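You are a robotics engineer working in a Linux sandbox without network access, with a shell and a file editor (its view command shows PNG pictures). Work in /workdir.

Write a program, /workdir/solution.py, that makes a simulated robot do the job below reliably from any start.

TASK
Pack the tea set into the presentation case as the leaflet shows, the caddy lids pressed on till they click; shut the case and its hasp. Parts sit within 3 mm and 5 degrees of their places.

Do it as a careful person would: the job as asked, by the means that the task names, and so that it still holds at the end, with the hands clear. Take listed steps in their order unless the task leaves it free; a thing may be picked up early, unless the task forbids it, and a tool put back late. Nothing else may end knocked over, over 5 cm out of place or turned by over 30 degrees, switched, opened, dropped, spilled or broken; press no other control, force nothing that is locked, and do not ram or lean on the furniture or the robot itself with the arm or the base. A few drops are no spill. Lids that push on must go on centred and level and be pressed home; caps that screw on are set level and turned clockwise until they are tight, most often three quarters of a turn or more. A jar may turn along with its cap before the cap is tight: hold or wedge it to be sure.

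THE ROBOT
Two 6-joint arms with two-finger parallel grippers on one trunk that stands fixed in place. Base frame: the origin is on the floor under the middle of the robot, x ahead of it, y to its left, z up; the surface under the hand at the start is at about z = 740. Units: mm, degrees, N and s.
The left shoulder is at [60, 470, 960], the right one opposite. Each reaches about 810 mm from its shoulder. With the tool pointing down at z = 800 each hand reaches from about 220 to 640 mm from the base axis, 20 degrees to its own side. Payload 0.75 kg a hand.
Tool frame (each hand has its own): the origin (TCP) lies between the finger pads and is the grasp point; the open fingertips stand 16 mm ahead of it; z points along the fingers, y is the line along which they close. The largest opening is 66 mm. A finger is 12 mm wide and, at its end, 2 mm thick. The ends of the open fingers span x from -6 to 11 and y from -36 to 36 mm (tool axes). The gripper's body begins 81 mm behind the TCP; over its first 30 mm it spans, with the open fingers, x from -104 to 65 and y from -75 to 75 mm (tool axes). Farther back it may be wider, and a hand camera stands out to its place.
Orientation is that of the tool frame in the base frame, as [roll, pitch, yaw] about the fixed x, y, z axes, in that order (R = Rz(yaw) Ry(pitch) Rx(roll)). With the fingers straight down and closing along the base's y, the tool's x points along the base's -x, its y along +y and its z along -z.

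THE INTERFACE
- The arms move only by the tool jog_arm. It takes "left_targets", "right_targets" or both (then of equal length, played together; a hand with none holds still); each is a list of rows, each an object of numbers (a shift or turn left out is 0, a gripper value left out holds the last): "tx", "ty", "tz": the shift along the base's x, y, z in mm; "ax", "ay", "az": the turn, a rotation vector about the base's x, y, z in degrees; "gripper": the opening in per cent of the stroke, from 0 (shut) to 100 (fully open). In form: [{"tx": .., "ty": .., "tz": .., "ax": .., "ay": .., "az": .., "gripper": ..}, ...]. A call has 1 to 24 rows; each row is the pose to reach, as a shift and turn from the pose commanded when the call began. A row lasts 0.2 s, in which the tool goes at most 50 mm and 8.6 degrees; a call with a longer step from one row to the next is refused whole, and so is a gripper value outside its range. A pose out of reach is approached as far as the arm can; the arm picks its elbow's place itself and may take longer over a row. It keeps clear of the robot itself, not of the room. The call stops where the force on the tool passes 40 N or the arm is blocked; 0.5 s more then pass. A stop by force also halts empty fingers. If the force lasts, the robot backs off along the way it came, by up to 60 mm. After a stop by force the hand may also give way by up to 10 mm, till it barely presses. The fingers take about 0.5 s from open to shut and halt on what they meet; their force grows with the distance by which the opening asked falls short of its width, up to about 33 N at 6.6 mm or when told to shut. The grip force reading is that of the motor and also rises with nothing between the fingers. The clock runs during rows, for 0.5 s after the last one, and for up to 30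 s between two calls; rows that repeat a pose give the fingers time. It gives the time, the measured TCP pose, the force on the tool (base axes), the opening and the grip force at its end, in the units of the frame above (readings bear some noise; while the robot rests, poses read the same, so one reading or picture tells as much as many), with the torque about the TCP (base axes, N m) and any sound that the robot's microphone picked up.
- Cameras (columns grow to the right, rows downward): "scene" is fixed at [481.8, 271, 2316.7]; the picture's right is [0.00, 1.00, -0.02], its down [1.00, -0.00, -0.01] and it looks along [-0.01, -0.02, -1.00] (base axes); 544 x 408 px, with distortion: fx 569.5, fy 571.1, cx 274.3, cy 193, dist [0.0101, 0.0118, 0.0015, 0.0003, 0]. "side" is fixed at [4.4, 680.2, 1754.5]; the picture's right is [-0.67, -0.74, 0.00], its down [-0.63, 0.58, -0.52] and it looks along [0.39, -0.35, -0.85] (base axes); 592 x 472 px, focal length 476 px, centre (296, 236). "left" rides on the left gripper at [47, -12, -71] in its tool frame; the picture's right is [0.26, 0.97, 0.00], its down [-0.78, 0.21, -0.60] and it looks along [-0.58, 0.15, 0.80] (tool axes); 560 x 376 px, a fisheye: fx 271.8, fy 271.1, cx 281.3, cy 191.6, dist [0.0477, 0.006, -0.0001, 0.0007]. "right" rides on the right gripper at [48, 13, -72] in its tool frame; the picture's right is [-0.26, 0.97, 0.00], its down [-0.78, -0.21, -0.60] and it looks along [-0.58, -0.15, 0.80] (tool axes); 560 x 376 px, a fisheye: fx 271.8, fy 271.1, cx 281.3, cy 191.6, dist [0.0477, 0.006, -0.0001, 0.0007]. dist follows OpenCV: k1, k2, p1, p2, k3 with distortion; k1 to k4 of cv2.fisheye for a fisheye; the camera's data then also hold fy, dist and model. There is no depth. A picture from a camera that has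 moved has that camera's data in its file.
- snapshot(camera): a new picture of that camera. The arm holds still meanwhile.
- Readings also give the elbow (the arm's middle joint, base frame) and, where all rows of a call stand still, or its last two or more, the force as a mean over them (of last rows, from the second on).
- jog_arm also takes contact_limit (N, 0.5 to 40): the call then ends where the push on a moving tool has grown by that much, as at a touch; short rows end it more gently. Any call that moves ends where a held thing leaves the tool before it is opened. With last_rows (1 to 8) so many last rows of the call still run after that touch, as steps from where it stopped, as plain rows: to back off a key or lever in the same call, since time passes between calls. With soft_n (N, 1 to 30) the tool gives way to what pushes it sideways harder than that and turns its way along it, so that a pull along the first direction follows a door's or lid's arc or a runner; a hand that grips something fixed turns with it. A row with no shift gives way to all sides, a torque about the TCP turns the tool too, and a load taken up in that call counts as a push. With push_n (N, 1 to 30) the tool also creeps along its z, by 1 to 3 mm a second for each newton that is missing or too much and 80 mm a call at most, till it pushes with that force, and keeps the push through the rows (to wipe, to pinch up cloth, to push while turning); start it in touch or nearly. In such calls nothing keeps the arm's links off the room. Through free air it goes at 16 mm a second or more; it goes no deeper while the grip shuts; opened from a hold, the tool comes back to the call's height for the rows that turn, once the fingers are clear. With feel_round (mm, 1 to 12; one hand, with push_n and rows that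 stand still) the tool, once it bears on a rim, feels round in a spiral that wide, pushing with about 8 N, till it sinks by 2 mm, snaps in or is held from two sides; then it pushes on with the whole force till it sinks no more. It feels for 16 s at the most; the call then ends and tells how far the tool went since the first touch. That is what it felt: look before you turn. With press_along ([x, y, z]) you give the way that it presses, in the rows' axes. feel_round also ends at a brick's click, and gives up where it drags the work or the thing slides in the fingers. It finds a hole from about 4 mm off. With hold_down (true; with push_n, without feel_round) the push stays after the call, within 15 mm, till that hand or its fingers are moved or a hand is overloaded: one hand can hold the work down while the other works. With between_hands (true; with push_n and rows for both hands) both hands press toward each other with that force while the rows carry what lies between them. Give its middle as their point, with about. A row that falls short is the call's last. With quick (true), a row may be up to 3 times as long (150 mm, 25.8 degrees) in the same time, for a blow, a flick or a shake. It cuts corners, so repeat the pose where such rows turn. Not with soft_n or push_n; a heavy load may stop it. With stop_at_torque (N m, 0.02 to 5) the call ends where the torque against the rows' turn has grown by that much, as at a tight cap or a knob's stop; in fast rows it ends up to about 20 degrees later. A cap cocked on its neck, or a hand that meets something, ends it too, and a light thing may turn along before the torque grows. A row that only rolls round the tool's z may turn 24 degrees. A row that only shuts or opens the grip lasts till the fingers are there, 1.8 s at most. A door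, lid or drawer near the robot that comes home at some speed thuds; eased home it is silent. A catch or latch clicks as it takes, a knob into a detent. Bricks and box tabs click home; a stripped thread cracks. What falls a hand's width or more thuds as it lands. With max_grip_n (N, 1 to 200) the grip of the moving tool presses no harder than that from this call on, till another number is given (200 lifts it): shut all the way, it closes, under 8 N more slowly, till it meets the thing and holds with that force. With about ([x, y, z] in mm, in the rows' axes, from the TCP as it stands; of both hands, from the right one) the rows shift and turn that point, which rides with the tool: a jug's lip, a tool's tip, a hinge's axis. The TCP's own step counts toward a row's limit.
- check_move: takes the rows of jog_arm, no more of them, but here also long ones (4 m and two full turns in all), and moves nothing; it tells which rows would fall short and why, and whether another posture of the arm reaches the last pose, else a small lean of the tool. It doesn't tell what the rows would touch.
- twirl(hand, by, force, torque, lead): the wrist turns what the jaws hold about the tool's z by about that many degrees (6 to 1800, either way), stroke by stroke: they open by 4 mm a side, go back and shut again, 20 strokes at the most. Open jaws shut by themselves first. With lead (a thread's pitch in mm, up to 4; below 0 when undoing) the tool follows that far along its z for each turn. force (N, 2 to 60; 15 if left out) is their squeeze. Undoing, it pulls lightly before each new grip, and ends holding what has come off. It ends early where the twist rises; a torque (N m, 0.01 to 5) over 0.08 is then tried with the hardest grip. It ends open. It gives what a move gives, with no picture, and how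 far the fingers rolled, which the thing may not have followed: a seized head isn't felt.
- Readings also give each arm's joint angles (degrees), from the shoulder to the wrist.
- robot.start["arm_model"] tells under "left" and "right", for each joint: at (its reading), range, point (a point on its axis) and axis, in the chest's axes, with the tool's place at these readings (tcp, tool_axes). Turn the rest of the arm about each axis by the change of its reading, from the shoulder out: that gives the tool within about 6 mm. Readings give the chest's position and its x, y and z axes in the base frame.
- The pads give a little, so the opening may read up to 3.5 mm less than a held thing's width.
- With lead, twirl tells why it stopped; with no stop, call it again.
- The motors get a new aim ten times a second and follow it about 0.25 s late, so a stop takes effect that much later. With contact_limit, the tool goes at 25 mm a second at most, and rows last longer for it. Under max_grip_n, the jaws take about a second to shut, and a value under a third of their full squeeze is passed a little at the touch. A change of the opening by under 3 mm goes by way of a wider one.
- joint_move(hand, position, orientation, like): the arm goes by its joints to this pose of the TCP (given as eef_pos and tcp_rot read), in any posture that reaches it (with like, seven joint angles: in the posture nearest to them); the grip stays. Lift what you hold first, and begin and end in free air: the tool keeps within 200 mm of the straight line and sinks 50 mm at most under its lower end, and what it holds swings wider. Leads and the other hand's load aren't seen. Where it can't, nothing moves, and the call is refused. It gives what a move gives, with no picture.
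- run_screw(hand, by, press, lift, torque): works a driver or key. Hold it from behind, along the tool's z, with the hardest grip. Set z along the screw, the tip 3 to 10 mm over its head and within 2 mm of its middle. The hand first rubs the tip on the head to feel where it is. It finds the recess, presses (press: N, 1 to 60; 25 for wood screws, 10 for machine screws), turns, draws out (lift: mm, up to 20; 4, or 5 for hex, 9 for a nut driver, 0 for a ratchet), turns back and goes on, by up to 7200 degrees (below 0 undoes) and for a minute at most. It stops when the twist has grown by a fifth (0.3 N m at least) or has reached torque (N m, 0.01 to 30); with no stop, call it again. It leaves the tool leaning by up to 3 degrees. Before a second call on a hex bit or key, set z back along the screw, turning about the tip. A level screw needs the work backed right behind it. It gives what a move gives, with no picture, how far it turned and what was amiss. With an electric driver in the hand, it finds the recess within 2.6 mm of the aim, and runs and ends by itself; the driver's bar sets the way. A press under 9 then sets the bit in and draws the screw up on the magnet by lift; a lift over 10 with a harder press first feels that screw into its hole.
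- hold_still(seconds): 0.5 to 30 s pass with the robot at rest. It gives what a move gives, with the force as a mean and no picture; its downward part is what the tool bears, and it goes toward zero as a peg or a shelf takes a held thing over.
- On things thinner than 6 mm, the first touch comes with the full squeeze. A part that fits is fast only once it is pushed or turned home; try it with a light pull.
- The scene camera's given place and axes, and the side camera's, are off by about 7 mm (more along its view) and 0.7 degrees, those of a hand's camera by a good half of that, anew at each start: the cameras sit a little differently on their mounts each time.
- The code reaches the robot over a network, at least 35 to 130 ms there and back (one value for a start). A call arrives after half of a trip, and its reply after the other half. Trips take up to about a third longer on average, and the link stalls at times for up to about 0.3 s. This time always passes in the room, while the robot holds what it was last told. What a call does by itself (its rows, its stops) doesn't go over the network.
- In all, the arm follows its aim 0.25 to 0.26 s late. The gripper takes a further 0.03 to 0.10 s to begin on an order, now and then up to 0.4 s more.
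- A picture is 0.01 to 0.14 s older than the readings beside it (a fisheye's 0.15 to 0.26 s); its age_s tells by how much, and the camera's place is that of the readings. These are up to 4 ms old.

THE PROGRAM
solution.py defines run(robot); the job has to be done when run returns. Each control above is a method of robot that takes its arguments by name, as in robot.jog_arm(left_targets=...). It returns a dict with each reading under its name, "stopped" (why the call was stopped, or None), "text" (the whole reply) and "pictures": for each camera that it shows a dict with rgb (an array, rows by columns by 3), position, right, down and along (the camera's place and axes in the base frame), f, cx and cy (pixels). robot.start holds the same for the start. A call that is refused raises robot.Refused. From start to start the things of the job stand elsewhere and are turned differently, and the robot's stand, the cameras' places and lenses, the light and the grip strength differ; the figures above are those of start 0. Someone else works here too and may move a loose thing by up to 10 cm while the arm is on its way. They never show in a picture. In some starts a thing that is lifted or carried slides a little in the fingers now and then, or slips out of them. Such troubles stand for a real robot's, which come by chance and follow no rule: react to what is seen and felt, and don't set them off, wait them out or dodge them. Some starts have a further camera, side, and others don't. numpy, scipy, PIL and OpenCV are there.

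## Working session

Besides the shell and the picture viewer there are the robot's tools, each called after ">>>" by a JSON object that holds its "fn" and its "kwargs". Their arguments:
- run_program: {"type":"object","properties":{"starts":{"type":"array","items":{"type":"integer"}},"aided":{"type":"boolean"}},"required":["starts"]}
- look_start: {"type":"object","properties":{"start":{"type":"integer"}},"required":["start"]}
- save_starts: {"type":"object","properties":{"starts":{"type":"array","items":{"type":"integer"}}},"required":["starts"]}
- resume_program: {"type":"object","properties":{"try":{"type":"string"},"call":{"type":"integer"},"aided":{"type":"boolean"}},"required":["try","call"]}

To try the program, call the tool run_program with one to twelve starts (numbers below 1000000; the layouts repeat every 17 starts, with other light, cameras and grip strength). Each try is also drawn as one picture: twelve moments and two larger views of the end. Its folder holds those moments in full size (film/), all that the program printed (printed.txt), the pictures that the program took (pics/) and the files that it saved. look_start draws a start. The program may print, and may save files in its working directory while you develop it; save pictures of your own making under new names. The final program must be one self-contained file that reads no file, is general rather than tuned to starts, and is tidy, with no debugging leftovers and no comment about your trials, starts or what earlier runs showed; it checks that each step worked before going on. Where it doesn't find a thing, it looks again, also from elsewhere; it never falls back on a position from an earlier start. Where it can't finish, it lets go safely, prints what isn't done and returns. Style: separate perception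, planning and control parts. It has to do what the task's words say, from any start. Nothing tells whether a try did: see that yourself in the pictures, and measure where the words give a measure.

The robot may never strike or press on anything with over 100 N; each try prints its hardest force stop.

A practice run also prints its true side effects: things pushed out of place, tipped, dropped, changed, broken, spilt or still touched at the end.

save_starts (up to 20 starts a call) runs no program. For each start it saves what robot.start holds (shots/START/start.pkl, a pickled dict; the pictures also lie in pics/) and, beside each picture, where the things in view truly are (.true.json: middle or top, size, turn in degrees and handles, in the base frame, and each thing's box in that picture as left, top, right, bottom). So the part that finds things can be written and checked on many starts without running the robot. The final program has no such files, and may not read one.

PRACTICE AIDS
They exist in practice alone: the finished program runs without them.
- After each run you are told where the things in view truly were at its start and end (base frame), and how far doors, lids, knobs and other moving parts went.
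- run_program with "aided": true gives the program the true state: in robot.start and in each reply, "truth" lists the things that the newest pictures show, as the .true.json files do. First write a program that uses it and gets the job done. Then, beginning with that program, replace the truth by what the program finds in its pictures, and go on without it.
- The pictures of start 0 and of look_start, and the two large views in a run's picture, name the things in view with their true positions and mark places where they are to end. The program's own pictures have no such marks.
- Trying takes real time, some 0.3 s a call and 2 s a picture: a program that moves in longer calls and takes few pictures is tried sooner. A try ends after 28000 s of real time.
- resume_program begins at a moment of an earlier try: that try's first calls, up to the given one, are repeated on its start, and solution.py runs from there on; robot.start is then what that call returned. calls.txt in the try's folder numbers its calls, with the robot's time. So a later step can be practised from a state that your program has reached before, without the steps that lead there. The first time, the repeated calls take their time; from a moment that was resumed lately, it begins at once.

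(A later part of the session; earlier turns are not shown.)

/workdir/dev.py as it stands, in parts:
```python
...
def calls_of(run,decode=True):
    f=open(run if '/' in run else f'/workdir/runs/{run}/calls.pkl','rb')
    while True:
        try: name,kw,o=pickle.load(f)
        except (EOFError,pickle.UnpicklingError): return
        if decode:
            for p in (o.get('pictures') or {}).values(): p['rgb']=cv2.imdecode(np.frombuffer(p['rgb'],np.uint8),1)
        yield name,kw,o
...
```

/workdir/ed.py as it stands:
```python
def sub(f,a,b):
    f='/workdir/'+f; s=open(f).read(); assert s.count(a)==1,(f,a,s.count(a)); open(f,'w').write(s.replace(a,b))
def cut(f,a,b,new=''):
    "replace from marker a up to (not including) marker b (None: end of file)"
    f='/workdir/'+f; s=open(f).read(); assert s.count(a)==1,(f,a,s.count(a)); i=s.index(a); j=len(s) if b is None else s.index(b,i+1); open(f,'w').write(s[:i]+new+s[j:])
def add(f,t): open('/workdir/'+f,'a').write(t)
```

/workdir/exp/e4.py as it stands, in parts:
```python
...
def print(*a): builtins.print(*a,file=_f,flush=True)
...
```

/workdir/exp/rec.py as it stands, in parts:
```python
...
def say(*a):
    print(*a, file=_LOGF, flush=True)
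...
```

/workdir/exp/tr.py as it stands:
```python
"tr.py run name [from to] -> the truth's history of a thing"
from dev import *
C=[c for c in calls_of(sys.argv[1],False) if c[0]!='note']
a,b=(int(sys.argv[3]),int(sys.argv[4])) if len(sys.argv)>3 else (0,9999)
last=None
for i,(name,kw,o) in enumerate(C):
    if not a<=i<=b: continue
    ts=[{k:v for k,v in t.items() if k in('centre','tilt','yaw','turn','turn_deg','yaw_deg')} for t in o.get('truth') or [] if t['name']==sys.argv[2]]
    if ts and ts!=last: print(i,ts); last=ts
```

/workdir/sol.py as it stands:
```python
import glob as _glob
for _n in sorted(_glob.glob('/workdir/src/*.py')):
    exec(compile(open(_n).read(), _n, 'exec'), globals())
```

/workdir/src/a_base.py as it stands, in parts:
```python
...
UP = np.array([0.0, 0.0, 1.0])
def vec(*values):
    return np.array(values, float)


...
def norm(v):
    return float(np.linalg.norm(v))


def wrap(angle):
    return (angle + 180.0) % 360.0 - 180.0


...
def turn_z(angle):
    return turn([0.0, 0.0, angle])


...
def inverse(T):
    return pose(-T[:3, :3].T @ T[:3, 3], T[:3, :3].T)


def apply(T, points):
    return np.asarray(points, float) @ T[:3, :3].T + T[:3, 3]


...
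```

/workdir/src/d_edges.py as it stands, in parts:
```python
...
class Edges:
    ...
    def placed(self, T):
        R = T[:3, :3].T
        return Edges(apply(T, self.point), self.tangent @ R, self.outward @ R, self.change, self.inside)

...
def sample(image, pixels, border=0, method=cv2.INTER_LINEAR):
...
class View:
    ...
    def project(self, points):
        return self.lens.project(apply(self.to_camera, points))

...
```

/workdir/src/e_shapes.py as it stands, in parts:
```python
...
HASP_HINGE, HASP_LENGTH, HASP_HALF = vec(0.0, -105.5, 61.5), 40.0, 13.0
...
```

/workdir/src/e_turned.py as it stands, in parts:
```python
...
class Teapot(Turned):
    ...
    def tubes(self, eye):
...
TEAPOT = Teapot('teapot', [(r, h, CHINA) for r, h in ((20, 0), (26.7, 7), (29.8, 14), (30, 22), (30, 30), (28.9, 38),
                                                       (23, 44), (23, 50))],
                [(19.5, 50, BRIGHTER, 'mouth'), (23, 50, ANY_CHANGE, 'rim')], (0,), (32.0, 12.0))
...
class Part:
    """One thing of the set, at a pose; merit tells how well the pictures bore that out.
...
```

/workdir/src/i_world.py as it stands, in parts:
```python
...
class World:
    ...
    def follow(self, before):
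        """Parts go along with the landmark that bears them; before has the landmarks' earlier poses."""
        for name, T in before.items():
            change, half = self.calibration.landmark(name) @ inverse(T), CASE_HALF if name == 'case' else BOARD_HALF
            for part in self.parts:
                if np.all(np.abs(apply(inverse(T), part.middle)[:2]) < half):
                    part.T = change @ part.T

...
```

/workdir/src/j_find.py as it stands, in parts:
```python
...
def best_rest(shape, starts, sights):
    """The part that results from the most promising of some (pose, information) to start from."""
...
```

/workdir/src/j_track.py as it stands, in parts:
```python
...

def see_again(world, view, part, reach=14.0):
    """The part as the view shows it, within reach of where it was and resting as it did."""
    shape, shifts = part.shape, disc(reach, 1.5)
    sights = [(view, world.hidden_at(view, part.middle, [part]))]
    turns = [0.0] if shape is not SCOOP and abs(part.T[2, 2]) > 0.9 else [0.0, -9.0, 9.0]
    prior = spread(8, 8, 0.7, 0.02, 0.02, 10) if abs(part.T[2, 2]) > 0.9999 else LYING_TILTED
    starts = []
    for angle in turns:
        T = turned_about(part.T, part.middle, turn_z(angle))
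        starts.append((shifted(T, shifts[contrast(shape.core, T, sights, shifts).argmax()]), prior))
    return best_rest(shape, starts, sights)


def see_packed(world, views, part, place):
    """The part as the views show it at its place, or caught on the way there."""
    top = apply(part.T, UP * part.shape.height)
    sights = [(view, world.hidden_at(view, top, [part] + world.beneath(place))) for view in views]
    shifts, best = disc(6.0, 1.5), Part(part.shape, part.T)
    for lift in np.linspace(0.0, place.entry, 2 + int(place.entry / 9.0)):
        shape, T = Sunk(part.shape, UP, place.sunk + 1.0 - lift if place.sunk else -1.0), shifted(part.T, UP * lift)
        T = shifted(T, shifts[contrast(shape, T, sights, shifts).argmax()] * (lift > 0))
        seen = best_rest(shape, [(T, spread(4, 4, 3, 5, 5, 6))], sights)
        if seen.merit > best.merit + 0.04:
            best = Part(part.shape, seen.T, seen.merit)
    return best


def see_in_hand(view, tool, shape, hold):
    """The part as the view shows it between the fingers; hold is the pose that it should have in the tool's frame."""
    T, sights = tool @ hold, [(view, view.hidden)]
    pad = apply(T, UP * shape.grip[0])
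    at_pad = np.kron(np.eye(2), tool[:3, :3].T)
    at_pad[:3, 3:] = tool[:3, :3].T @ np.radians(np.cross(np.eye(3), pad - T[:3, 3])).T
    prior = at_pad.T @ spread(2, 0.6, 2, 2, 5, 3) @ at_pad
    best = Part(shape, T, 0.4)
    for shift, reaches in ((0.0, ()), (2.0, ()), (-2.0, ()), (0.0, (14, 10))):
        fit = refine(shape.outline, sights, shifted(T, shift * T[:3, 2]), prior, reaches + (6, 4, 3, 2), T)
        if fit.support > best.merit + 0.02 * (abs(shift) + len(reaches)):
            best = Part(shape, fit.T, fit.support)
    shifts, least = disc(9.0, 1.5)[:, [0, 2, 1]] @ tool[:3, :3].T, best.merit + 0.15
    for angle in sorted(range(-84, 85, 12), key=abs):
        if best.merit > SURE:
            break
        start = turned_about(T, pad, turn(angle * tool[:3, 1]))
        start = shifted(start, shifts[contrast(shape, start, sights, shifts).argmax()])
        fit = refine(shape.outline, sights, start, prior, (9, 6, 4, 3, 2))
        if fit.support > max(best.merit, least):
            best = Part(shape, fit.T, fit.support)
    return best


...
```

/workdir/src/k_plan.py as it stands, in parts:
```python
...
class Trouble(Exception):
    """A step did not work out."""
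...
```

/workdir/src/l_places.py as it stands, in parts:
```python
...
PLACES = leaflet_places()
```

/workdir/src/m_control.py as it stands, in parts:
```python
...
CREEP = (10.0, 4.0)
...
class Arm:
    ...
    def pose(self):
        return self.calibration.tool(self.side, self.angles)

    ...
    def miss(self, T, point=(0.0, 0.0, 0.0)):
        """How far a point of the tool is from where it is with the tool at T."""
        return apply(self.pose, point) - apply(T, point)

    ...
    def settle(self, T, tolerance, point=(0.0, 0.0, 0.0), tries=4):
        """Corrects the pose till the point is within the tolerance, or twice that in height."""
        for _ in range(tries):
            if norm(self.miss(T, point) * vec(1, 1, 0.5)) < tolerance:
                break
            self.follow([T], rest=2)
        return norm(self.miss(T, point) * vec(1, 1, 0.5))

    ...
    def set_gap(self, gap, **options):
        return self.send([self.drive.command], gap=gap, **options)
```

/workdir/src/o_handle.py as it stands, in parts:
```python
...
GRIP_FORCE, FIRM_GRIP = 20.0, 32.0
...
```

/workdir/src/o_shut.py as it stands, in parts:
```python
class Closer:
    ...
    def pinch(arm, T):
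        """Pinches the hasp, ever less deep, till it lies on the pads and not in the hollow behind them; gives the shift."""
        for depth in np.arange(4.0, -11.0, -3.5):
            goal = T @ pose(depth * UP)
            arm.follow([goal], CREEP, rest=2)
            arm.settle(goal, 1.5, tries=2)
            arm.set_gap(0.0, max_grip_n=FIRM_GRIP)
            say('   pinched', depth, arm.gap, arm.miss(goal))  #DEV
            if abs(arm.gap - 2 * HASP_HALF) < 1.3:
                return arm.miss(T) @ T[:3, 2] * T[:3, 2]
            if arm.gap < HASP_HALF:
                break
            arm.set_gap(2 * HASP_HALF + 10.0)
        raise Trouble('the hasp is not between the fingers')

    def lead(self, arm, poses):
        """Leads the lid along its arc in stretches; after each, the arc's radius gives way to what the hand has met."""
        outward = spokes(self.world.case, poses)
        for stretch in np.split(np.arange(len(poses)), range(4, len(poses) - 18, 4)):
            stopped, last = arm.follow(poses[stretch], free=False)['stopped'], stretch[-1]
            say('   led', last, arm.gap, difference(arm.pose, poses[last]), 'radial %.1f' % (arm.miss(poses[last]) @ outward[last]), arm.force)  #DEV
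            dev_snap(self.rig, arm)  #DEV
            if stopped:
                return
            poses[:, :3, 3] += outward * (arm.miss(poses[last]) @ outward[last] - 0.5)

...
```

```bash
cd /workdir && cat > /tmp/e.py <<'EOF'
from ed import *
sub('src/j_track.py', '''def see_again(world''', '''def trimmed(part, sights):
    """The part; the teapot turned a little, till its spout and its handle cover what is least tinted in the pictures."""
    def merit(angle):
        total, T = -0.17 * abs(angle), part.T @ pose(R=turn_z(angle))
        for view, hidden in sights:
            edges = TEAPOT.tubes(apply(inverse(T), view.eye)).placed(T)
            uv = view.project(edges.point + vec(-1.2, 1.2)[:, None, None] * edges.outward)
            level = np.log(sample(view.image, uv) + 3)
            inner, outer = np.minimum(np.linalg.norm(level[..., ::2] - level[..., 1:2], axis=-1), 0.45)
            total += (outer - inner) @ (sample(hidden, uv, 1, cv2.INTER_NEAREST) == 0).all(0)
        return total

    if part.shape is TEAPOT:
        part.T = part.T @ pose(R=turn_z(max(range(-20, 21), key=merit)))
    return part


def see_again(world''')
sub('src/j_track.py', "    return best_rest(shape, starts, sights)\n", "    return trimmed(best_rest(shape, starts, sights), sights)\n")
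sub('src/j_track.py', """            best = Part(part.shape, seen.T, seen.merit)
    return best
""", """            best = Part(part.shape, seen.T, seen.merit)
    return trimmed(best, sights)
""")
sub('src/j_track.py', """            best = Part(shape, fit.T, fit.support)
    return best


def see_hasp""", """            best = Part(shape, fit.T, fit.support)
    return trimmed(best, sights)


def see_hasp""")
cut('src/o_shut.py', '''        """Pinches the hasp, ever''', '''    def lead(''', '''        """Pinches the hasp ever less deep, till it lies well on the pads, clear of the hollow behind them; gives the shift."""
        holds = 0
        for depth in np.arange(4.0, -13.0, -4.0):
            goal = T @ pose(depth * UP)
            arm.follow([goal], CREEP, rest=2)
            arm.settle(goal, 1.5, tries=2)
            arm.set_gap(0.0, max_grip_n=FIRM_GRIP)
            say('   pinched', depth, arm.gap, arm.miss(goal))  #DEV
            holds += abs(arm.gap - 2 * HASP_HALF) < 1.5
            if arm.gap < HASP_HALF:
                break
            if holds == 2:
                return arm.miss(T) @ T[:3, 2] * T[:3, 2]
            arm.set_gap(2 * HASP_HALF + 10.0)
        raise Trouble('the hasp is not between the fingers')

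''')
EOF
./py /tmp/e.py; cat > exp/to.py <<'EOF'
"to.py RUNPREFIX.. -> true offsets of the packed parts in the case's frame"
from mk import *
import glob, collections
NAMES={'teapot':'teapot','infuser':'infuser','teapot lid':'teapot lid','pitcher':'pitcher','tea sieve':'sieve','red caddy':'red caddy','green caddy':'green caddy','red caddy lid':'red lid','green caddy lid':'green lid','bamboo saucer':'saucer','flowered cup':'cup','bamboo scoop':'scoop'}
ALL=collections.defaultdict(list)
for pre in sys.argv[1:]:
  for f in sorted(glob.glob('runs/%s*/calls.pkl'%pre)):
    run=f.split('/')[1]; C=[c for c in calls_of(run,False) if c[0]!='note']
    obs=collections.defaultdict(list)
    case=[t for c in C for t in c[2].get('truth') or [] if t['name']=='presentation case'][-1]
    for c in C:
        tr=c[2].get('truth') or []; cs=[t for t in tr if t['name']=='presentation case']
        if not cs: continue
        T=pose([*cs[0]['centre'][:2],740],turn_z(cs[0]['yaw']))@pose([0,3.3,0])
        for t in tr:
            if t['name'] in NAMES:
                p=apply(inverse(T),np.array(t['centre']))
                for pl in PLACES:
                    if pl.shape.name==NAMES[t['name']] and norm(p-apply(pl.T,pl.shape.middle))<9: obs[pl.name].append((cs[0],t,p))
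    if len(obs)<10: continue
    # last sighting of each part, and a turn of the case's frame within its rounding
    P={k:v[-1] for k,v in obs.items()}; G={pl.name:apply(pl.T,pl.shape.middle) for pl in PLACES}
    same=[k for k in P if P[k][0]['yaw']==case['yaw']]
    a=min(np.arange(-.6,.61,.1),key=lambda a:sum(norm((turn_z(a)@P[k][2]-G[k])[:2])**2 for k in same))
    out=[]
    for k in G:
        if k in P:
            d=turn_z(a*(k in same))@P[k][2]-G[k]; ALL[k].append(d)
            if norm(d[:2])>2.2 or P[k][1]['tilt']>2: out.append('%s %.1f %s tilt %d'%(k,norm(d[:2]),np.round(d,1),P[k][1]['tilt']))
    print(run,len(P),'teapot turn',wrap(2*(P['teapot'][1]['yaw']-P['teapot'][0]['yaw']))/2,'scoop turn',wrap(2*(P['scoop'][1]['yaw']-P['scoop'][0]['yaw']))/2 if 'scoop' in P else None,out)
for k,v in ALL.items(): v=np.array(v); print('%-12s'%k,len(v),'mean',np.round(v.mean(0),1),'sd',np.round(v.std(0),1),'max %.1f'%np.hypot(v[:,0],v[:,1]).max())
EOF
./py exp/to.py 025 031; grep -n "WELLS\b" -A6 src/e_shapes.py | head -30; grep -n "SCOOP_SLOT" src/e_shapes.py
```

```text
025_start0 16 teapot turn -1.0 scoop turn 0.0 ['cup 2 2.8 [ 1.6  2.4 -0.6] tilt 0', 'scoop 3.0 [0.2 3.  1.8] tilt 0']
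025_start1 15 teapot turn 0.0 scoop turn None ['green caddy 2.4 [-1.7  1.8  0.2] tilt 0', 'saucer 1 2.4 [-0.8  2.2  0.3] tilt 0', 'cup 1 3.2 [ 0.2  3.2 -0.6] tilt 0']
025_start2 15 teapot turn -1.0 scoop turn None ['teapot 2.4 [-2.3  0.8  0.2] tilt 0', 'infuser 3.7 [-2.3  2.8  0.7] tilt 0', 'teapot lid 3.2 [-1.3  2.9  2.5] tilt 0', 'saucer 4 2.6 [-0.5  2.5  0.3] tilt 0']
025_start3 15 teapot turn -1.0 scoop turn None ['teapot 3.7 [-3.6  0.9  0.2] tilt 0']
025_start7 15 teapot turn -1.0 scoop turn None ['teapot 3.7 [-3.4  1.3  0.2] tilt 0']
025_start9 17 teapot turn 0.0 scoop turn 0.0 ['cup 1 2.8 [ 1.3  2.5 -0.6] tilt 0', 'cup 3 2.5 [ 0.3 -2.5 -0.6] tilt 0', 'cup 4 2.3 [-1.7  1.5 -0.6] tilt 0', 'scoop 2.3 [-2.   1.2  1.8] tilt 0']
031_start10 15 teapot turn 1.0 scoop turn None ['saucer 4 2.2 [-1.2  1.8  0.3] tilt 0', 'cup 2 2.2 [ 1.7  1.4 -0.6] tilt 0', 'cup 3 4.3 [-2.2  3.6 -0.6] tilt 0']
031_start13 15 teapot turn 2.0 scoop turn None ['teapot 2.4 [-2.4  0.3  0.2] tilt 0', 'saucer 1 2.2 [0.2 2.2 0.3] tilt 0', 'saucer 3 2.3 [0.2 2.3 0.3] tilt 0', 'cup 1 2.4 [-0.8  2.2 -0.6] tilt 0', 'cup 3 2.9 [-1.8  2.2 -0.6] tilt 0']
031_start15 16 teapot turn -1.0 scoop turn 0.0 ['green caddy 2.2 [1.9 1.1 0.2] tilt 0', 'cup 3 2.7 [ 2.   1.9 -0.6] tilt 0', 'scoop 2.3 [2.  1.  1.8] tilt 0']
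031_start16 16 teapot turn 0.0 scoop turn 0.0 ['saucer 4 2.3 [1.2 2.  0.3] tilt 0']
031_start5 15 teapot turn 0.0 scoop turn None ['cup 3 2.9 [-2.8  0.7 -0.6] tilt 0']
teapot       11 mean [-1.6  0.5  0.2] sd [1.2 0.6 0. ] max 3.7
pitcher      11 mean [-0.1  0.4  0.2] sd [1.1 0.7 0. ] max 2.0
infuser      11 mean [-0.6  0.9  0.7] sd [1.1 1.1 0. ] max 3.7
sieve        11 mean [-0.  -0.1 -2.3] sd [0.8 0.8 0. ] max 1.6
teapot lid   11 mean [-0.1  0.5  2.5] sd [1.  1.3 0. ] max 3.2
red caddy    11 mean [0.3 1.1 0.2] sd [0.9 0.5 0. ] max 1.9
green caddy  11 mean [-0.2  0.7  0.2] sd [1.2 0.8 0. ] max 2.4
saucer 1     11 mean [0.  1.3 0.3] sd [0.6 0.8 0. ] max 2.4
saucer 2     11 mean [0.2 0.7 0.3] sd [0.8 0.6 0. ] max 1.8
saucer 3     11 mean [-0.2  0.3  0.3] sd [1.1 1.  0. ] max 2.3
saucer 4     11 mean [0.  0.9 0.3] sd [0.8 1.2 0. ] max 2.6
cup 1        11 mean [ 0.2  1.3 -0.6] sd [0.6 0.9 0. ] max 3.2
cup 2        11 mean [-0.1  0.8 -0.6] sd [1.1 1.  0. ] max 2.8
cup 3        11 mean [-0.5  0.6 -0.6] sd [1.3 1.6 0. ] max 4.3
cup 4        11 mean [-0.2  0.7 -0.6] sd [0.8 0.8 0. ] max 2.3
scoop        4 mean [0.5 1.3 1.8] sd [1.6 1.  0. ] max 3.0
red lid      1 mean [-1.   0.9  0.7] sd [0. 0. 0.] max 1.3
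11:WELLS = {'teapot': (-89.0, 51.8, 31.6, 31.0), 'pitcher': (12.2, 51.8, 27.5, 28.0),
12-         'red caddy': (73.2, 51.8, 22.2, 28.0), 'green caddy': (125.3, 51.8, 22.2, 28.0),
13-         'saucer 1': (-111.0, -25.3, 29.4, 8.0), 'saucer 2': (-37.0, -25.3, 29.4, 8.0),
14-         'saucer 3': (37.0, -25.3, 29.4, 8.0), 'saucer 4': (111.0, -25.3, 29.4, 8.0)}
15-TEAPOT_SLOT, TEAPOT_SLOT_HALF = (-149.0, -33.0), 8.3
16-SCOOP_SLOT_HALF, SCOOP_SLOT, SCOOP_SLOT_DEPTH = 56.4, (-92.0, -63.0), 7.5
17-HINGE, LID_OPEN, LID_DEPTH, LID_HOLLOW = vec(0.0, 106.0, 45.0), 100.0, 45.0, 35.0
--
90:    for name, (x, y, radius, depth) in WELLS.items():
91-        centre = vec(x, y, INSERT_TOP)
92-        rim = Edges.circle(centre, radius, BRIGHTER, 28)
93-        whole = (np.abs(rim.outward[:, 1]) > 0.35) | (name != 'teapot')
94-        facing = np.sum((eye - rim.point) * rim.outward, 1) < 0
95-        pieces.append(rim[whole & (facing | (depth > 12))])
96:    y = WELLS['teapot'][1]
97-    for x, inward in zip(TEAPOT_SLOT, (1, -1)):
98-        line(vec(x, y - 5, INSERT_TOP), vec(x, y + 5, INSERT_TOP), vec(-inward, 0, 0), BRIGHTER, 3)
99-        for sign in (1, -1):
100-            a = vec(x + 2 * inward, y + sign * TEAPOT_SLOT_HALF, INSERT_TOP)
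101-            line(a, a + vec(20 * inward, 0, 0), vec(0, sign, 0), BRIGHTER, 4)
102-    return Edges.join(pieces)
16:SCOOP_SLOT_HALF, SCOOP_SLOT, SCOOP_SLOT_DEPTH = 56.4, (-92.0, -63.0), 7.5
```

```bash
cd /workdir && grep -n -A14 "packing the cup 3" runs/031_start10/log.txt | cut -c1-170; grep -n -A12 "packing the saucer 3" runs/031_start10/log.txt | grep -E "judged|lowered|above"| cut -c1-170; ./py exp/tr.py 031_start10 "flowered cup" 470 600 | cut -c1-330 | tail -22;  ./py exp/tr.py 031_start10 "presentation case" 200 600
```

```text
290:== checkpoint 489 packing the cup 3 t 878.1 cpu 114
291- leg cup 3 right risk 0.37 lean 20 tilt 0 final
292-   hover #492 cup merit 0.81 d [-0.9  0.1  0.7 -0.  -0.  -3.9] tilt 0.0 {'r': '36/37'} 
293-   reached [-0.7 -0.2 -0.2]
294-   grip [0.7 0.1 0.2] gap 48.7 width 49.6
295-   put risk 0.10
296-   held #498 cup merit 0.78 d [-1.1 -1.7  0.5 -0.7  0.3  0.1] tilt 0.4 {'c': '36/51', 'l': '20/21'} 
297-   held #500 cup merit 0.80 d [ 0.1 -0.2 -0.  -0.3 -0.2  0.1] tilt 0.6 {'c': '30/36', 'l': '20/21'} 
298-   above [-0.5  0.1  0.5] stop 0.0
299-   entered [0.3 0.9 4.1] entry 9.0 turn [ 0.1 -0.1 -0.2]
300-   lowered [0.4 0.6 1.4] aim 0.0
301-   left #506 cup merit 0.83 d [ 1.7  0.7 -0.3 -0.7  0.2 -0. ] tilt 0.7 {'c': '51/60', 'l': '48/49', 'r': '12/17'} 
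302-   judged [ 2.1  1.  -0.3] tilt 0.7 turned 0.0 aside 2.3 raised -0.1
303-== checkpoint 506 packing the cup 4 t 907.1 cpu 116
304- leg cup 4 right risk 0.21 lean 0 tilt 0 final
225-   above [-0.5  0.7 -0.1] stop 3.7
228-   judged [ 0.7  0.2 -0.1] tilt 1.1 turned 0.0 aside 0.7 raised 0.4
487 [{'centre': [451.0, 179.0, 793.0], 'yaw': -52.0, 'tilt': 0}, {'centre': [340.0, -438.0, 757.0], 'yaw': 87.0, 'tilt': 0}, {'centre': [452.0, 103.0, 793.0], 'yaw': 58.0, 'tilt': 0}, {'centre': [601.0, -305.0, 765.0], 'yaw': 165.0, 'tilt': 0}]
495 [{'centre': [451.0, 179.0, 793.0], 'yaw': -52.0, 'tilt': 0}, {'centre': [340.0, -438.0, 757.0], 'yaw': 87.0, 'tilt': 0}, {'centre': [452.0, 103.0, 793.0], 'yaw': 58.0, 'tilt': 0}, {'centre': [601.0, -306.0, 765.0], 'yaw': 165.0, 'tilt': 0}]
496 [{'centre': [451.0, 179.0, 793.0], 'yaw': -52.0, 'tilt': 0}, {'centre': [340.0, -438.0, 757.0], 'yaw': 87.0, 'tilt': 0}, {'centre': [452.0, 103.0, 793.0], 'yaw': 58.0, 'tilt': 0}, {'centre': [602.0, -305.0, 788.0], 'yaw': 165.0, 'tilt': 0}]
497 [{'centre': [451.0, 179.0, 793.0], 'yaw': -52.0, 'tilt': 0}, {'centre': [340.0, -438.0, 757.0], 'yaw': 87.0, 'tilt': 0}, {'centre': [452.0, 103.0, 793.0], 'yaw': 58.0, 'tilt': 0}, {'centre': [451.0, 32.0, 819.0], 'yaw': -158.0, 'tilt': 0}]
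498 [{'centre': [451.0, 179.0, 793.0], 'yaw': -52.0, 'tilt': 0}, {'centre': [340.0, -438.0, 757.0], 'yaw': 87.0, 'tilt': 0}, {'centre': [452.0, 103.0, 793.0], 'yaw': 58.0, 'tilt': 0}, {'centre': [451.0, 31.0, 819.0], 'yaw': -158.0, 'tilt': 0}]
499 [{'centre': [451.0, 179.0, 793.0], 'yaw': -52.0, 'tilt': 0}, {'centre': [340.0, -438.0, 757.0], 'yaw': 87.0, 'tilt': 0}, {'centre': [452.0, 103.0, 793.0], 'yaw': 58.0, 'tilt': 0}, {'centre': [454.0, 30.0, 807.0], 'yaw': -158.0, 'tilt': 0}]
501 [{'centre': [451.0, 179.0, 793.0], 'yaw': -52.0, 'tilt': 0}, {'centre': [340.0, -438.0, 757.0], 'yaw': 87.0, 'tilt': 0}, {'centre': [452.0, 103.0, 793.0], 'yaw': 58.0, 'tilt': 0}, {'centre': [454.0, 32.0, 805.0], 'yaw': -159.0, 'tilt': 1}]
502 [{'centre': [451.0, 179.0, 793.0], 'yaw': -52.0, 'tilt': 0}, {'centre': [340.0, -438.0, 757.0], 'yaw': 87.0, 'tilt': 0}, {'centre': [452.0, 103.0, 793.0], 'yaw': 58.0, 'tilt': 0}, {'centre': [455.0, 33.0, 797.0], 'yaw': -159.0, 'tilt': 1}]
503 [{'centre': [451.0, 179.0, 793.0], 'yaw': -52.0, 'tilt': 0}, {'centre': [340.0, -438.0, 757.0], 'yaw': 87.0, 'tilt': 0}, {'centre': [452.0, 103.0, 793.0], 'yaw': 58.0, 'tilt': 0}, {'centre': [454.0, 33.0, 794.0], 'yaw': -159.0, 'tilt': 1}]
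504 [{'centre': [451.0, 179.0, 793.0], 'yaw': -52.0, 'tilt': 0}, {'centre': [340.0, -438.0, 757.0], 'yaw': 87.0, 'tilt': 0}, {'centre': [452.0, 103.0, 793.0], 'yaw': 58.0, 'tilt': 0}, {'centre': [455.0, 33.0, 793.0], 'yaw': -159.0, 'tilt': 0}]
511 [{'centre': [451.0, 179.0, 793.0], 'yaw': -52.0, 'tilt': 0}, {'centre': [340.0, -439.0, 757.0], 'yaw': 87.0, 'tilt': 0}, {'centre': [452.0, 103.0, 793.0], 'yaw': 58.0, 'tilt': 0}, {'centre': [455.0, 33.0, 793.0], 'yaw': -159.0, 'tilt': 0}]
512 [{'centre': [451.0, 179.0, 793.0], 'yaw': -52.0, 'tilt': 0}, {'centre': [339.0, -439.0, 780.0], 'yaw': 87.0, 'tilt': 0}, {'centre': [452.0, 103.0, 793.0], 'yaw': 58.0, 'tilt': 0}, {'centre': [455.0, 33.0, 793.0], 'yaw': -159.0, 'tilt': 0}]
513 [{'centre': [451.0, 179.0, 793.0], 'yaw': -52.0, 'tilt': 0}, {'centre': [452.0, -41.0, 823.0], 'yaw': 134.0, 'tilt': 1}, {'centre': [452.0, 103.0, 793.0], 'yaw': 58.0, 'tilt': 0}, {'centre': [455.0, 33.0, 793.0], 'yaw': -159.0, 'tilt': 0}]
514 [{'centre': [451.0, 179.0, 793.0], 'yaw': -52.0, 'tilt': 0}, {'centre': [452.0, -41.0, 822.0], 'yaw': 134.0, 'tilt': 1}, {'centre': [452.0, 103.0, 793.0], 'yaw': 58.0, 'tilt': 0}, {'centre': [455.0, 33.0, 793.0], 'yaw': -159.0, 'tilt': 0}]
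515 [{'centre': [451.0, 179.0, 793.0], 'yaw': -52.0, 'tilt': 0}, {'centre': [453.0, -44.0, 807.0], 'yaw': 134.0, 'tilt': 1}, {'centre': [452.0, 103.0, 793.0], 'yaw': 58.0, 'tilt': 0}, {'centre': [455.0, 33.0, 793.0], 'yaw': -159.0, 'tilt': 0}]
517 [{'centre': [451.0, 179.0, 793.0], 'yaw': -52.0, 'tilt': 0}, {'centre': [454.0, -43.0, 805.0], 'yaw': 134.0, 'tilt': 1}, {'centre': [452.0, 103.0, 793.0], 'yaw': 58.0, 'tilt': 0}, {'centre': [455.0, 33.0, 793.0], 'yaw': -159.0, 'tilt': 0}]
518 [{'centre': [451.0, 179.0, 793.0], 'yaw': -52.0, 'tilt': 0}, {'centre': [453.0, -44.0, 795.0], 'yaw': 134.0, 'tilt': 1}, {'centre': [452.0, 103.0, 793.0], 'yaw': 58.0, 'tilt': 0}, {'centre': [455.0, 33.0, 793.0], 'yaw': -159.0, 'tilt': 0}]
519 [{'centre': [451.0, 179.0, 793.0], 'yaw': -52.0, 'tilt': 0}, {'centre': [453.0, -44.0, 793.0], 'yaw': 134.0, 'tilt': 0}, {'centre': [452.0, 103.0, 793.0], 'yaw': 58.0, 'tilt': 0}, {'centre': [455.0, 33.0, 793.0], 'yaw': -159.0, 'tilt': 0}]
549 [{'centre': [449.0, 179.0, 793.0], 'yaw': -52.0, 'tilt': 0}, {'centre': [452.0, -43.0, 793.0], 'yaw': 134.0, 'tilt': 0}, {'centre': [450.0, 103.0, 793.0], 'yaw': 58.0, 'tilt': 0}, {'centre': [453.0, 33.0, 793.0], 'yaw': -159.0, 'tilt': 0}]
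561 [{'centre': [449.0, 179.0, 793.0], 'yaw': -52.0, 'tilt': 0}, {'centre': [452.0, -44.0, 793.0], 'yaw': 134.0, 'tilt': 0}, {'centre': [451.0, 103.0, 793.0], 'yaw': 58.0, 'tilt': 0}, {'centre': [453.0, 33.0, 793.0], 'yaw': -159.0, 'tilt': 0}]
584 [{'centre': [450.0, 178.0, 793.0], 'yaw': -52.0, 'tilt': 0}, {'centre': [452.0, -44.0, 793.0], 'yaw': 134.0, 'tilt': 0}, {'centre': [451.0, 103.0, 793.0], 'yaw': 58.0, 'tilt': 0}, {'centre': [454.0, 33.0, 793.0], 'yaw': -159.0, 'tilt': 0}]
585 [{'centre': [450.0, 179.0, 793.0], 'yaw': -52.0, 'tilt': 0}, {'centre': [452.0, -44.0, 793.0], 'yaw': 134.0, 'tilt': 0}, {'centre': [451.0, 103.0, 793.0], 'yaw': 58.0, 'tilt': 0}, {'centre': [454.0, 33.0, 793.0], 'yaw': -159.0, 'tilt': 0}]
200 [{'centre': [471.0, 67.0, 762.0], 'yaw': -90.0, 'tilt': 0}]
208 [{'centre': [473.0, 68.0, 762.0], 'yaw': -90.0, 'tilt': 0}]
282 [{'centre': [472.0, 68.0, 762.0], 'yaw': -90.0, 'tilt': 0}]
337 [{'centre': [473.0, 68.0, 762.0], 'yaw': -90.0, 'tilt': 0}]
403 [{'centre': [474.0, 68.0, 762.0], 'yaw': -90.0, 'tilt': 0}]
549 [{'centre': [471.0, 69.0, 762.0], 'yaw': -90.0, 'tilt': 0}]
561 [{'centre': [472.0, 69.0, 762.0], 'yaw': -90.0, 'tilt': 0}]
574 [{'centre': [472.0, 68.0, 762.0], 'yaw': -90.0, 'tilt': 0}]
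```

```bash
cd /workdir && cat src/l_grasp.py
```

```text
# ======================================================================
# Planning: grasps, and the legs by which a part gets to its place
# ======================================================================

HOVER, OPEN_PLAY, RELEASE_PLAY = 62.0, 14.0, 7.0
RISKY = 4.0
SHARP_FEET = {RED_CADDY: 8.0, GREEN_CADDY: 8.0, RED_LID: 8.0, GREEN_LID: 8.0, POT_LID: 8.0, SAUCER: 6.0, SCOOP: 3.0}


def opening(shape, play):
    return min(shape.width + play, FULL_GAP)


def ring_grasps(shape, leans):
    """The tool's poses in the part's frame, by lean and by azimuth; the fingers close across the part's axis."""
    height, depth = shape.grip
    pad = pose(-vec(PAD_X, 0.0, depth))
    return np.array([[pose([x, 0.0, height], tool_axes(azimuth, lean)) @ pad for x, azimuth in shape.holds] for lean in leans])


def lean_of(poses):
    return np.degrees(np.arccos(np.clip(-poses[..., 2, 2], -1, 1)))


def backed_off(poses, distance):
    """The poses drawn back along their axes; those that lean much are righted on the way, to keep the wrist bent."""
    righting = np.maximum(lean_of(poses) - 42.0, 0.0)[..., None] * min(distance / HOVER, 1.0)
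    turns = small_poses(np.concatenate([0 * poses[..., :3, 2], unit(np.cross(UP, poses[..., :3, 2])) * righting], -1))
    righted = turns @ poses
    righted[..., :3, 3] = poses[..., :3, 3] - distance * righted[..., :3, 2]
    return righted


def facing(shape, T, linkage):
    """The same pose, but a round part is turned about its axis to face the way it leans, or away from the shoulder."""
    if not shape.round:
        return T
    way = -UP if 0.98 > abs(T[2, 2]) else bearing(linkage.azimuth(T[:3, 3]))
    return T @ pose(R=turn_z(heading(way @ T[:3, :3])))


def pose_risks(arm, poses, gap, ground, others, dip):
    """How risky each pose is for taking or leaving a part, coming along the tool's axis; inf where it will not do.

    The fingers may reach so far (dip) into the ground.
    """
    linkage, shape, poses = arm.linkage, poses.shape[:-2], poses.reshape(-1, 4, 4)
    angles, spare = linkage.solve(poses)
    lean = lean_of(poses)
    keep = np.flatnonzero((spare > 1.0) & (lean < 63.0))
    balls = hand_balls(gap)
    tips = balls[:, 2] > 10.0
    depth, room = np.zeros(len(poses)), np.full(len(poses), FAR)
    depth[keep] = np.minimum(arm_room(linkage, poses[keep], balls[tips], ground), 0.0)
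    keep = keep[depth[keep] > -dip]
    for distance, solids, where in ((dip, ground, ~tips), (0.0, others, slice(None)), (18.0, others, slice(None)),
                                    (40.0, others, slice(None)), (HOVER, ground + others, slice(None))):
        if len(keep):
            clear = arm_room(linkage, backed_off(poses[keep], distance), balls[where], solids)
            room[keep] = np.minimum(room[keep], clear + 8.0 * (solids is ground))
            keep = keep[clear > (0.0 if solids is ground else 1.5)]
    merits = (np.minimum(room, 12.0) + 1.5 * depth - 0.12 * lean - 0.002 * lean ** 2 + 0.25 * np.minimum(spare, 22.0)
              - 0.012 * np.abs(angles[:, 5]))
    for T in arm.shunned:
        merits -= 10.0 * are_alike(poses, T)
    risks = np.full(len(poses), np.inf)
    risks[keep] = np.exp(-merits[keep] / 6.0)
    return risks.reshape(shape)


class Target:
    """Where a part is to be set down: on the ground, or at its place in the case."""

    def __init__(self, T, place=None):
        self.T, self.place = T, place
        self.entry, self.sunk = (place.entry, place.sunk) if place else (0.0, 0.0)

    def poses(self, shape, linkage):
        """The target's pose, in each of the turns about the upright that will do."""
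        turns = [0.0, 180.0] if shape is SCOOP else [0.0]
        if shape.round and self.T[2, 2] > 0.5:
            turns = np.arange(0, 360, 15.0) + linkage.azimuth(self.T[:3, 3]) - heading(self.T[:3, 0])
        return np.array([turned_about(self.T, self.T[:3, 3], turn_z(angle)) for angle in turns])


class Leg:
    """One carry: the arm, its grasp, and where the part is set down."""

    def __init__(self, risk, arm, grasp, target):
        self.risk, self.arm, self.grasp, self.target = risk, arm, grasp, target


def safest(legs):
    return min((leg for leg in legs if leg), key=lambda leg: leg.risk, default=None)


class LegPlanner:
    """Finds carries for one part among the others."""

    def __init__(self, rig, part, but=(), case=None):
        """The parts in but are left out, and the case may be taken to stand at another pose."""
        world = rig.world
        self.rig, self.world, self.part, self.shape = rig, world, part, part.shape
        self.ground = world.grounds(case)
        self.obstacles = world.furniture() + world.case_solids(case)[1:] + world.part_solids([part, *but])
        self.others = {arm: self.obstacles + [rig.parked_hand(rig.other(arm))] for arm in rig.arms}
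        self.leans = np.arange(-100, 101, 10) if part.tilt > 35 else np.r_[-55:-44:5, -40:41:10, 45:56:5]
        self.grasps = ring_grasps(self.shape, self.leans)
        self.known = {}

    def can_take(self):
        return any(self.pick_risks(arm, self.part.T).min() < RISKY for arm in self.rig.arms)

    def pick_risks(self, arm, T):
        key = arm, T.tobytes()
            poses = facing(self.shape, T, arm.linkage) @ self.grasps
            self.known[key] = pose_risks(arm, poses, opening(self.shape, OPEN_PLAY), self.ground, self.others[arm], 1.0)

    def place_risks(self, arm, target, grasps):
        """Risks and poses of the tool, for each of the target's turns and each grasp."""
        poses = target.poses(self.shape, arm.linkage)[:, None] @ grasps
        others = [solid for solid in self.others[arm] if solid.distance(apply(solid.to_own, target.T[:3, 3])) > 1.0]
        return pose_risks(arm, poses, opening(self.shape, RELEASE_PLAY), self.ground, others, 5.0), poses

    def arrival_risks(self, arm, target):
        """For each grasp, the risk of the best way to set the part down."""
        key = arm, target
            alike = self.shape.round and target.T[2, 2] > 0.999
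            grasps = self.grasps[:, :1] if alike else self.grasps
            risks = self.place_risks(arm, target, grasps.reshape(-1, 4, 4))[0].min(0).reshape(grasps.shape[:2])
            self.known[key] = risks * (2.0 if target.place else 1.0)

    def leg(self, T, target):
        """The best single carry from the pose T to the target, or None."""
        legs = []
        for arm in self.rig.arms:
            if max(arm.linkage.distance(T[:3, 3]), arm.linkage.distance(target.T[:3, 3])) < 775.0:
                risks = self.pick_risks(arm, T)
                if np.isfinite(risks).any():
                    risks = risks + self.arrival_risks(arm, target) + 0.002 * np.abs(self.leans)[:, None] * (T[2, 2] > 0.8)
                if np.isfinite(risks).any():
                    grasp = facing(self.shape, T, arm.linkage) @ self.grasps[np.unravel_index(risks.argmin(), risks.shape)]
                    legs.append(Leg(risks.min() + 0.04 * self.rig.is_parked(arm), arm, inverse(T) @ grasp, target))
        return safest(legs)

    def free_spots(self, cost, count, keep_out=None):
        """Level spots with room around them, the cheapest first and some way apart."""
        world, radius = self.world, min(self.shape.span, 28.0)
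        points = world.middle + np.stack(np.meshgrid(np.arange(-176, 260, 8.0), np.arange(-520, 520, 12.0), [0.0]), -1).reshape(-1, 3)
        points[:, 2] = world.ground(points)
        ring = Edges.circle(np.zeros(3), radius + 4.0, ANY_CHANGE, 8).point
        around = points[:, None] + ring
        level = np.all(world.ground(around) == points[:, 2:], 1) & world.in_work_area(around).all(1)
        points = points[level & ~world.over_case(points)]
        column = points[:, None] + UP * vec(6, 20, 40, 70)[:, None]
        room = room_of(column, radius, self.obstacles + world.case_solids())
        costs = cost(points) - 2.0 * np.minimum(room, 30.0)
        costs[room < 8.0] = np.inf
        if keep_out is not None:
            costs[keep_out(points, self.shape.span)] = np.inf
        spots = []
        while len(spots) < count and np.isfinite(costs.min()):
            spots.append(points[costs.argmin()])
            costs[np.linalg.norm(points - spots[-1], axis=1) < 55.0] = np.inf
        return spots

    def rests(self, spot, tilt, azimuth):
        """Targets on the ground at the spot, with the part tilted by so much, in the turns that differ."""
        turns = [0.0] if self.shape.round and tilt < 45 else np.arange(0, 180 if self.shape is SCOOP else 360, 45.0)
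        for yaw in turns:
            T = pose(spot, turn_z(azimuth + yaw) @ turn([0.0, tilt, 0.0]))
            if tilt > 45:
                T = shifted(T, (spot - apply(T, self.shape.middle)) * vec(1, 1, 0))
            T = self.world.dropped(self.shape, T)
            points = apply(T, np.vstack(self.shape.hulls))
            low = points[points[:, 2] < spot[2] + 12.0]
            if (np.all(self.world.ground(low) == spot[2]) and self.world.in_work_area(low - vec(8, 0, 0)).all()
                    and room_of(points[None], 0.0, self.obstacles + self.world.case_solids())[0] > 5.0):
                yield Target(T)

    def by_way_of(self, relay, target):
        """The first of two legs, with the risk of both."""
        second = self.leg(relay.T, target)
        first = second and self.leg(self.part.T, relay)
        return first and Leg(first.risk + second.risk + 0.25, first.arm, first.grasp, relay)

    def nearest_linkage(self, T):
        return min((arm.linkage for arm in self.rig.arms), key=lambda linkage: linkage.distance(T[:3, 3]))

    def plan(self, target):
        """The first leg of the best way to the target, straight there or by way of a free spot; or None."""
        best = self.leg(self.part.T, target)
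        ends = [self.nearest_linkage(T).shoulder for T in (self.part.T, target.T)]

        def stretch(points):
            return np.max([np.abs(np.linalg.norm((points - end)[:, :2], axis=1) - 400.0) for end in ends], 0)

        if not best or best.risk > 0.9:
            for number, spot in enumerate(self.free_spots(stretch, 6)):
                best = safest([best] + [self.by_way_of(relay, target) for relay in self.rests(spot, 0.0, 0.0)])
                if best and best.risk < 1.0 + number:
                    break
        return best or self.fetch()

    def way_down(self, arm):
        """A free spot on which the arm can set down the part as it holds it."""
        here, grasp = self.part.T[:3, 3], inverse(arm.hold)[None]
        spots = self.free_spots(lambda points: np.linalg.norm(points - here, axis=1), 8)
        for tilt in (0.0, 18.0, 63.0, 90.0):
            for spot in spots:
                for rest in self.rests(spot, tilt, arm.linkage.azimuth(spot)):
                    if self.place_risks(arm, rest, grasp)[0].min() < 3.0:
                        return rest
        raise Trouble('no spot is found to set down the %s' % self.shape.name)

    def fetch(self, keep_out=None):
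        """A leg that takes the part to where its arm works best, upright if that can be, else lying handily; or None."""
        T, linkage = self.part.T, self.nearest_linkage(self.part.T)
        spots = self.free_spots(lambda points: np.abs(np.linalg.norm((points - linkage.shoulder)[:, :2], axis=1) - 420.0)
                                + 0.2 * np.linalg.norm(points - T[:3, 3], axis=1), 5, keep_out)
        tipped = [18.0] + [tilt for tilt in self.shape.tilts if tilt % 180] if self.part.tilt > 35 else []
        for tilt in [0.0] + tipped:
            best = None
            for spot in spots:
                righted = Target(self.world.dropped(self.shape, pose(spot, turn([0.0, 18.0, 0.0]))))
                best = safest([best] + [self.by_way_of(rest, righted) if tilt > 45 else self.leg(T, rest)
                                        for rest in self.rests(spot, tilt, linkage.azimuth(spot))])
                if best and best.risk < 0.5:
                    break
            if best:
                return best
        return None


def plan_leg(rig, parts, target):
    """One of the parts with its next leg toward the target; or a neighbour that hinders it, with a leg out of the way."""
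    plans = []
    for part in sorted(parts, key=lambda part: norm(part.middle - target.T[:3, 3])):
        leg = LegPlanner(rig, part).plan(target)
        if leg and leg.risk < RISKY:
            return part, leg
        plans += [(part, leg)] if leg else []
    for part in parts:
        if not LegPlanner(rig, part).can_take():
            near = [other for other in rig.world.parts if not other.place and 0.0 < norm(other.middle - part.middle) < 160.0]
            near.sort(key=lambda other: norm(other.middle - part.middle))
            for but in [[other] for other in near] + [near[:count] for count in range(2, len(near) + 1)]:
                leg = LegPlanner(rig, part, but).can_take() and LegPlanner(rig, but[0]).fetch(
                    lambda points, radius: np.linalg.norm(points - part.middle, axis=1) < 150.0)
                if leg:
                    return but[0], leg
    if not plans:
        raise Trouble('no way is found to take the %s' % parts[0].shape.name)
    return min(plans, key=lambda plan: plan[1].risk)


def stop_height(arm, target):
    """How high over its seat the arm's load hangs when it is seated or the fingertips are about to meet the rim."""
    tips = apply(inverse(arm.hold), hand_balls(arm.gap)[:, :3])[:, 2].min()
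    return max(target.sunk + 0.4 - tips, 0.0) if target.sunk or not target.place else 0.0


def way_in(rig, arm, seat, target):
    """The tool's poses that take its load from just over the rim to just under it.

    A part with a sharp foot goes in tipped: its low edge dips past the rim and slides to the wall; then it is righted.
    In a well the low edge leads; a lid that goes over a neck trails it.
    """
    shape, foot = arm.load.shape, apply(seat, arm.hold[:3, 3])
    lowest = stop_height(arm, target) - target.entry

    def posed(way, tilt, shift, height):
        tipped = turned_about(seat, foot, turn(np.cross(UP, way) * (tilt if target.sunk else -tilt)))
        return shifted(tipped, way * shift + UP * (target.entry + max(height, lowest)))

    way = unit(np.cross(seat[:3, 1], UP))
    if target.place and shape in SHARP_FEET:
        tilt, ways = SHARP_FEET[shape], [way, -way]
        balls, solids = hand_balls(arm.gap), rig.world.obstacles([arm.load])
        rooms = [min(arm_room(arm.linkage, [posed(way, tilt, -2.0, 5.0), posed(way, tilt, 2.5, -1.0)],
                              balls[balls[:, 2] < 0.0], solids).min(), 8.0)
                 + way @ bearing(arm.linkage.azimuth(foot)) for way in ways]
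        way = ways[np.argmax(rooms)]
        say('   way', way, np.round(rooms, 1))  #DEV
        if max(rooms) > -1.0:
            return [posed(way, *step) for step in ((tilt, -2.0, 5.5), (tilt, -2.0, -2.0), (tilt, 2.8, -4.0),
                                                   (0.0, 1.5, -5.5), (0.0, 0.0, -7.0))]
    return [posed(way, 0.0, 0.0, 3.0), posed(way, 0.0, 0.0, -7.0)]
```

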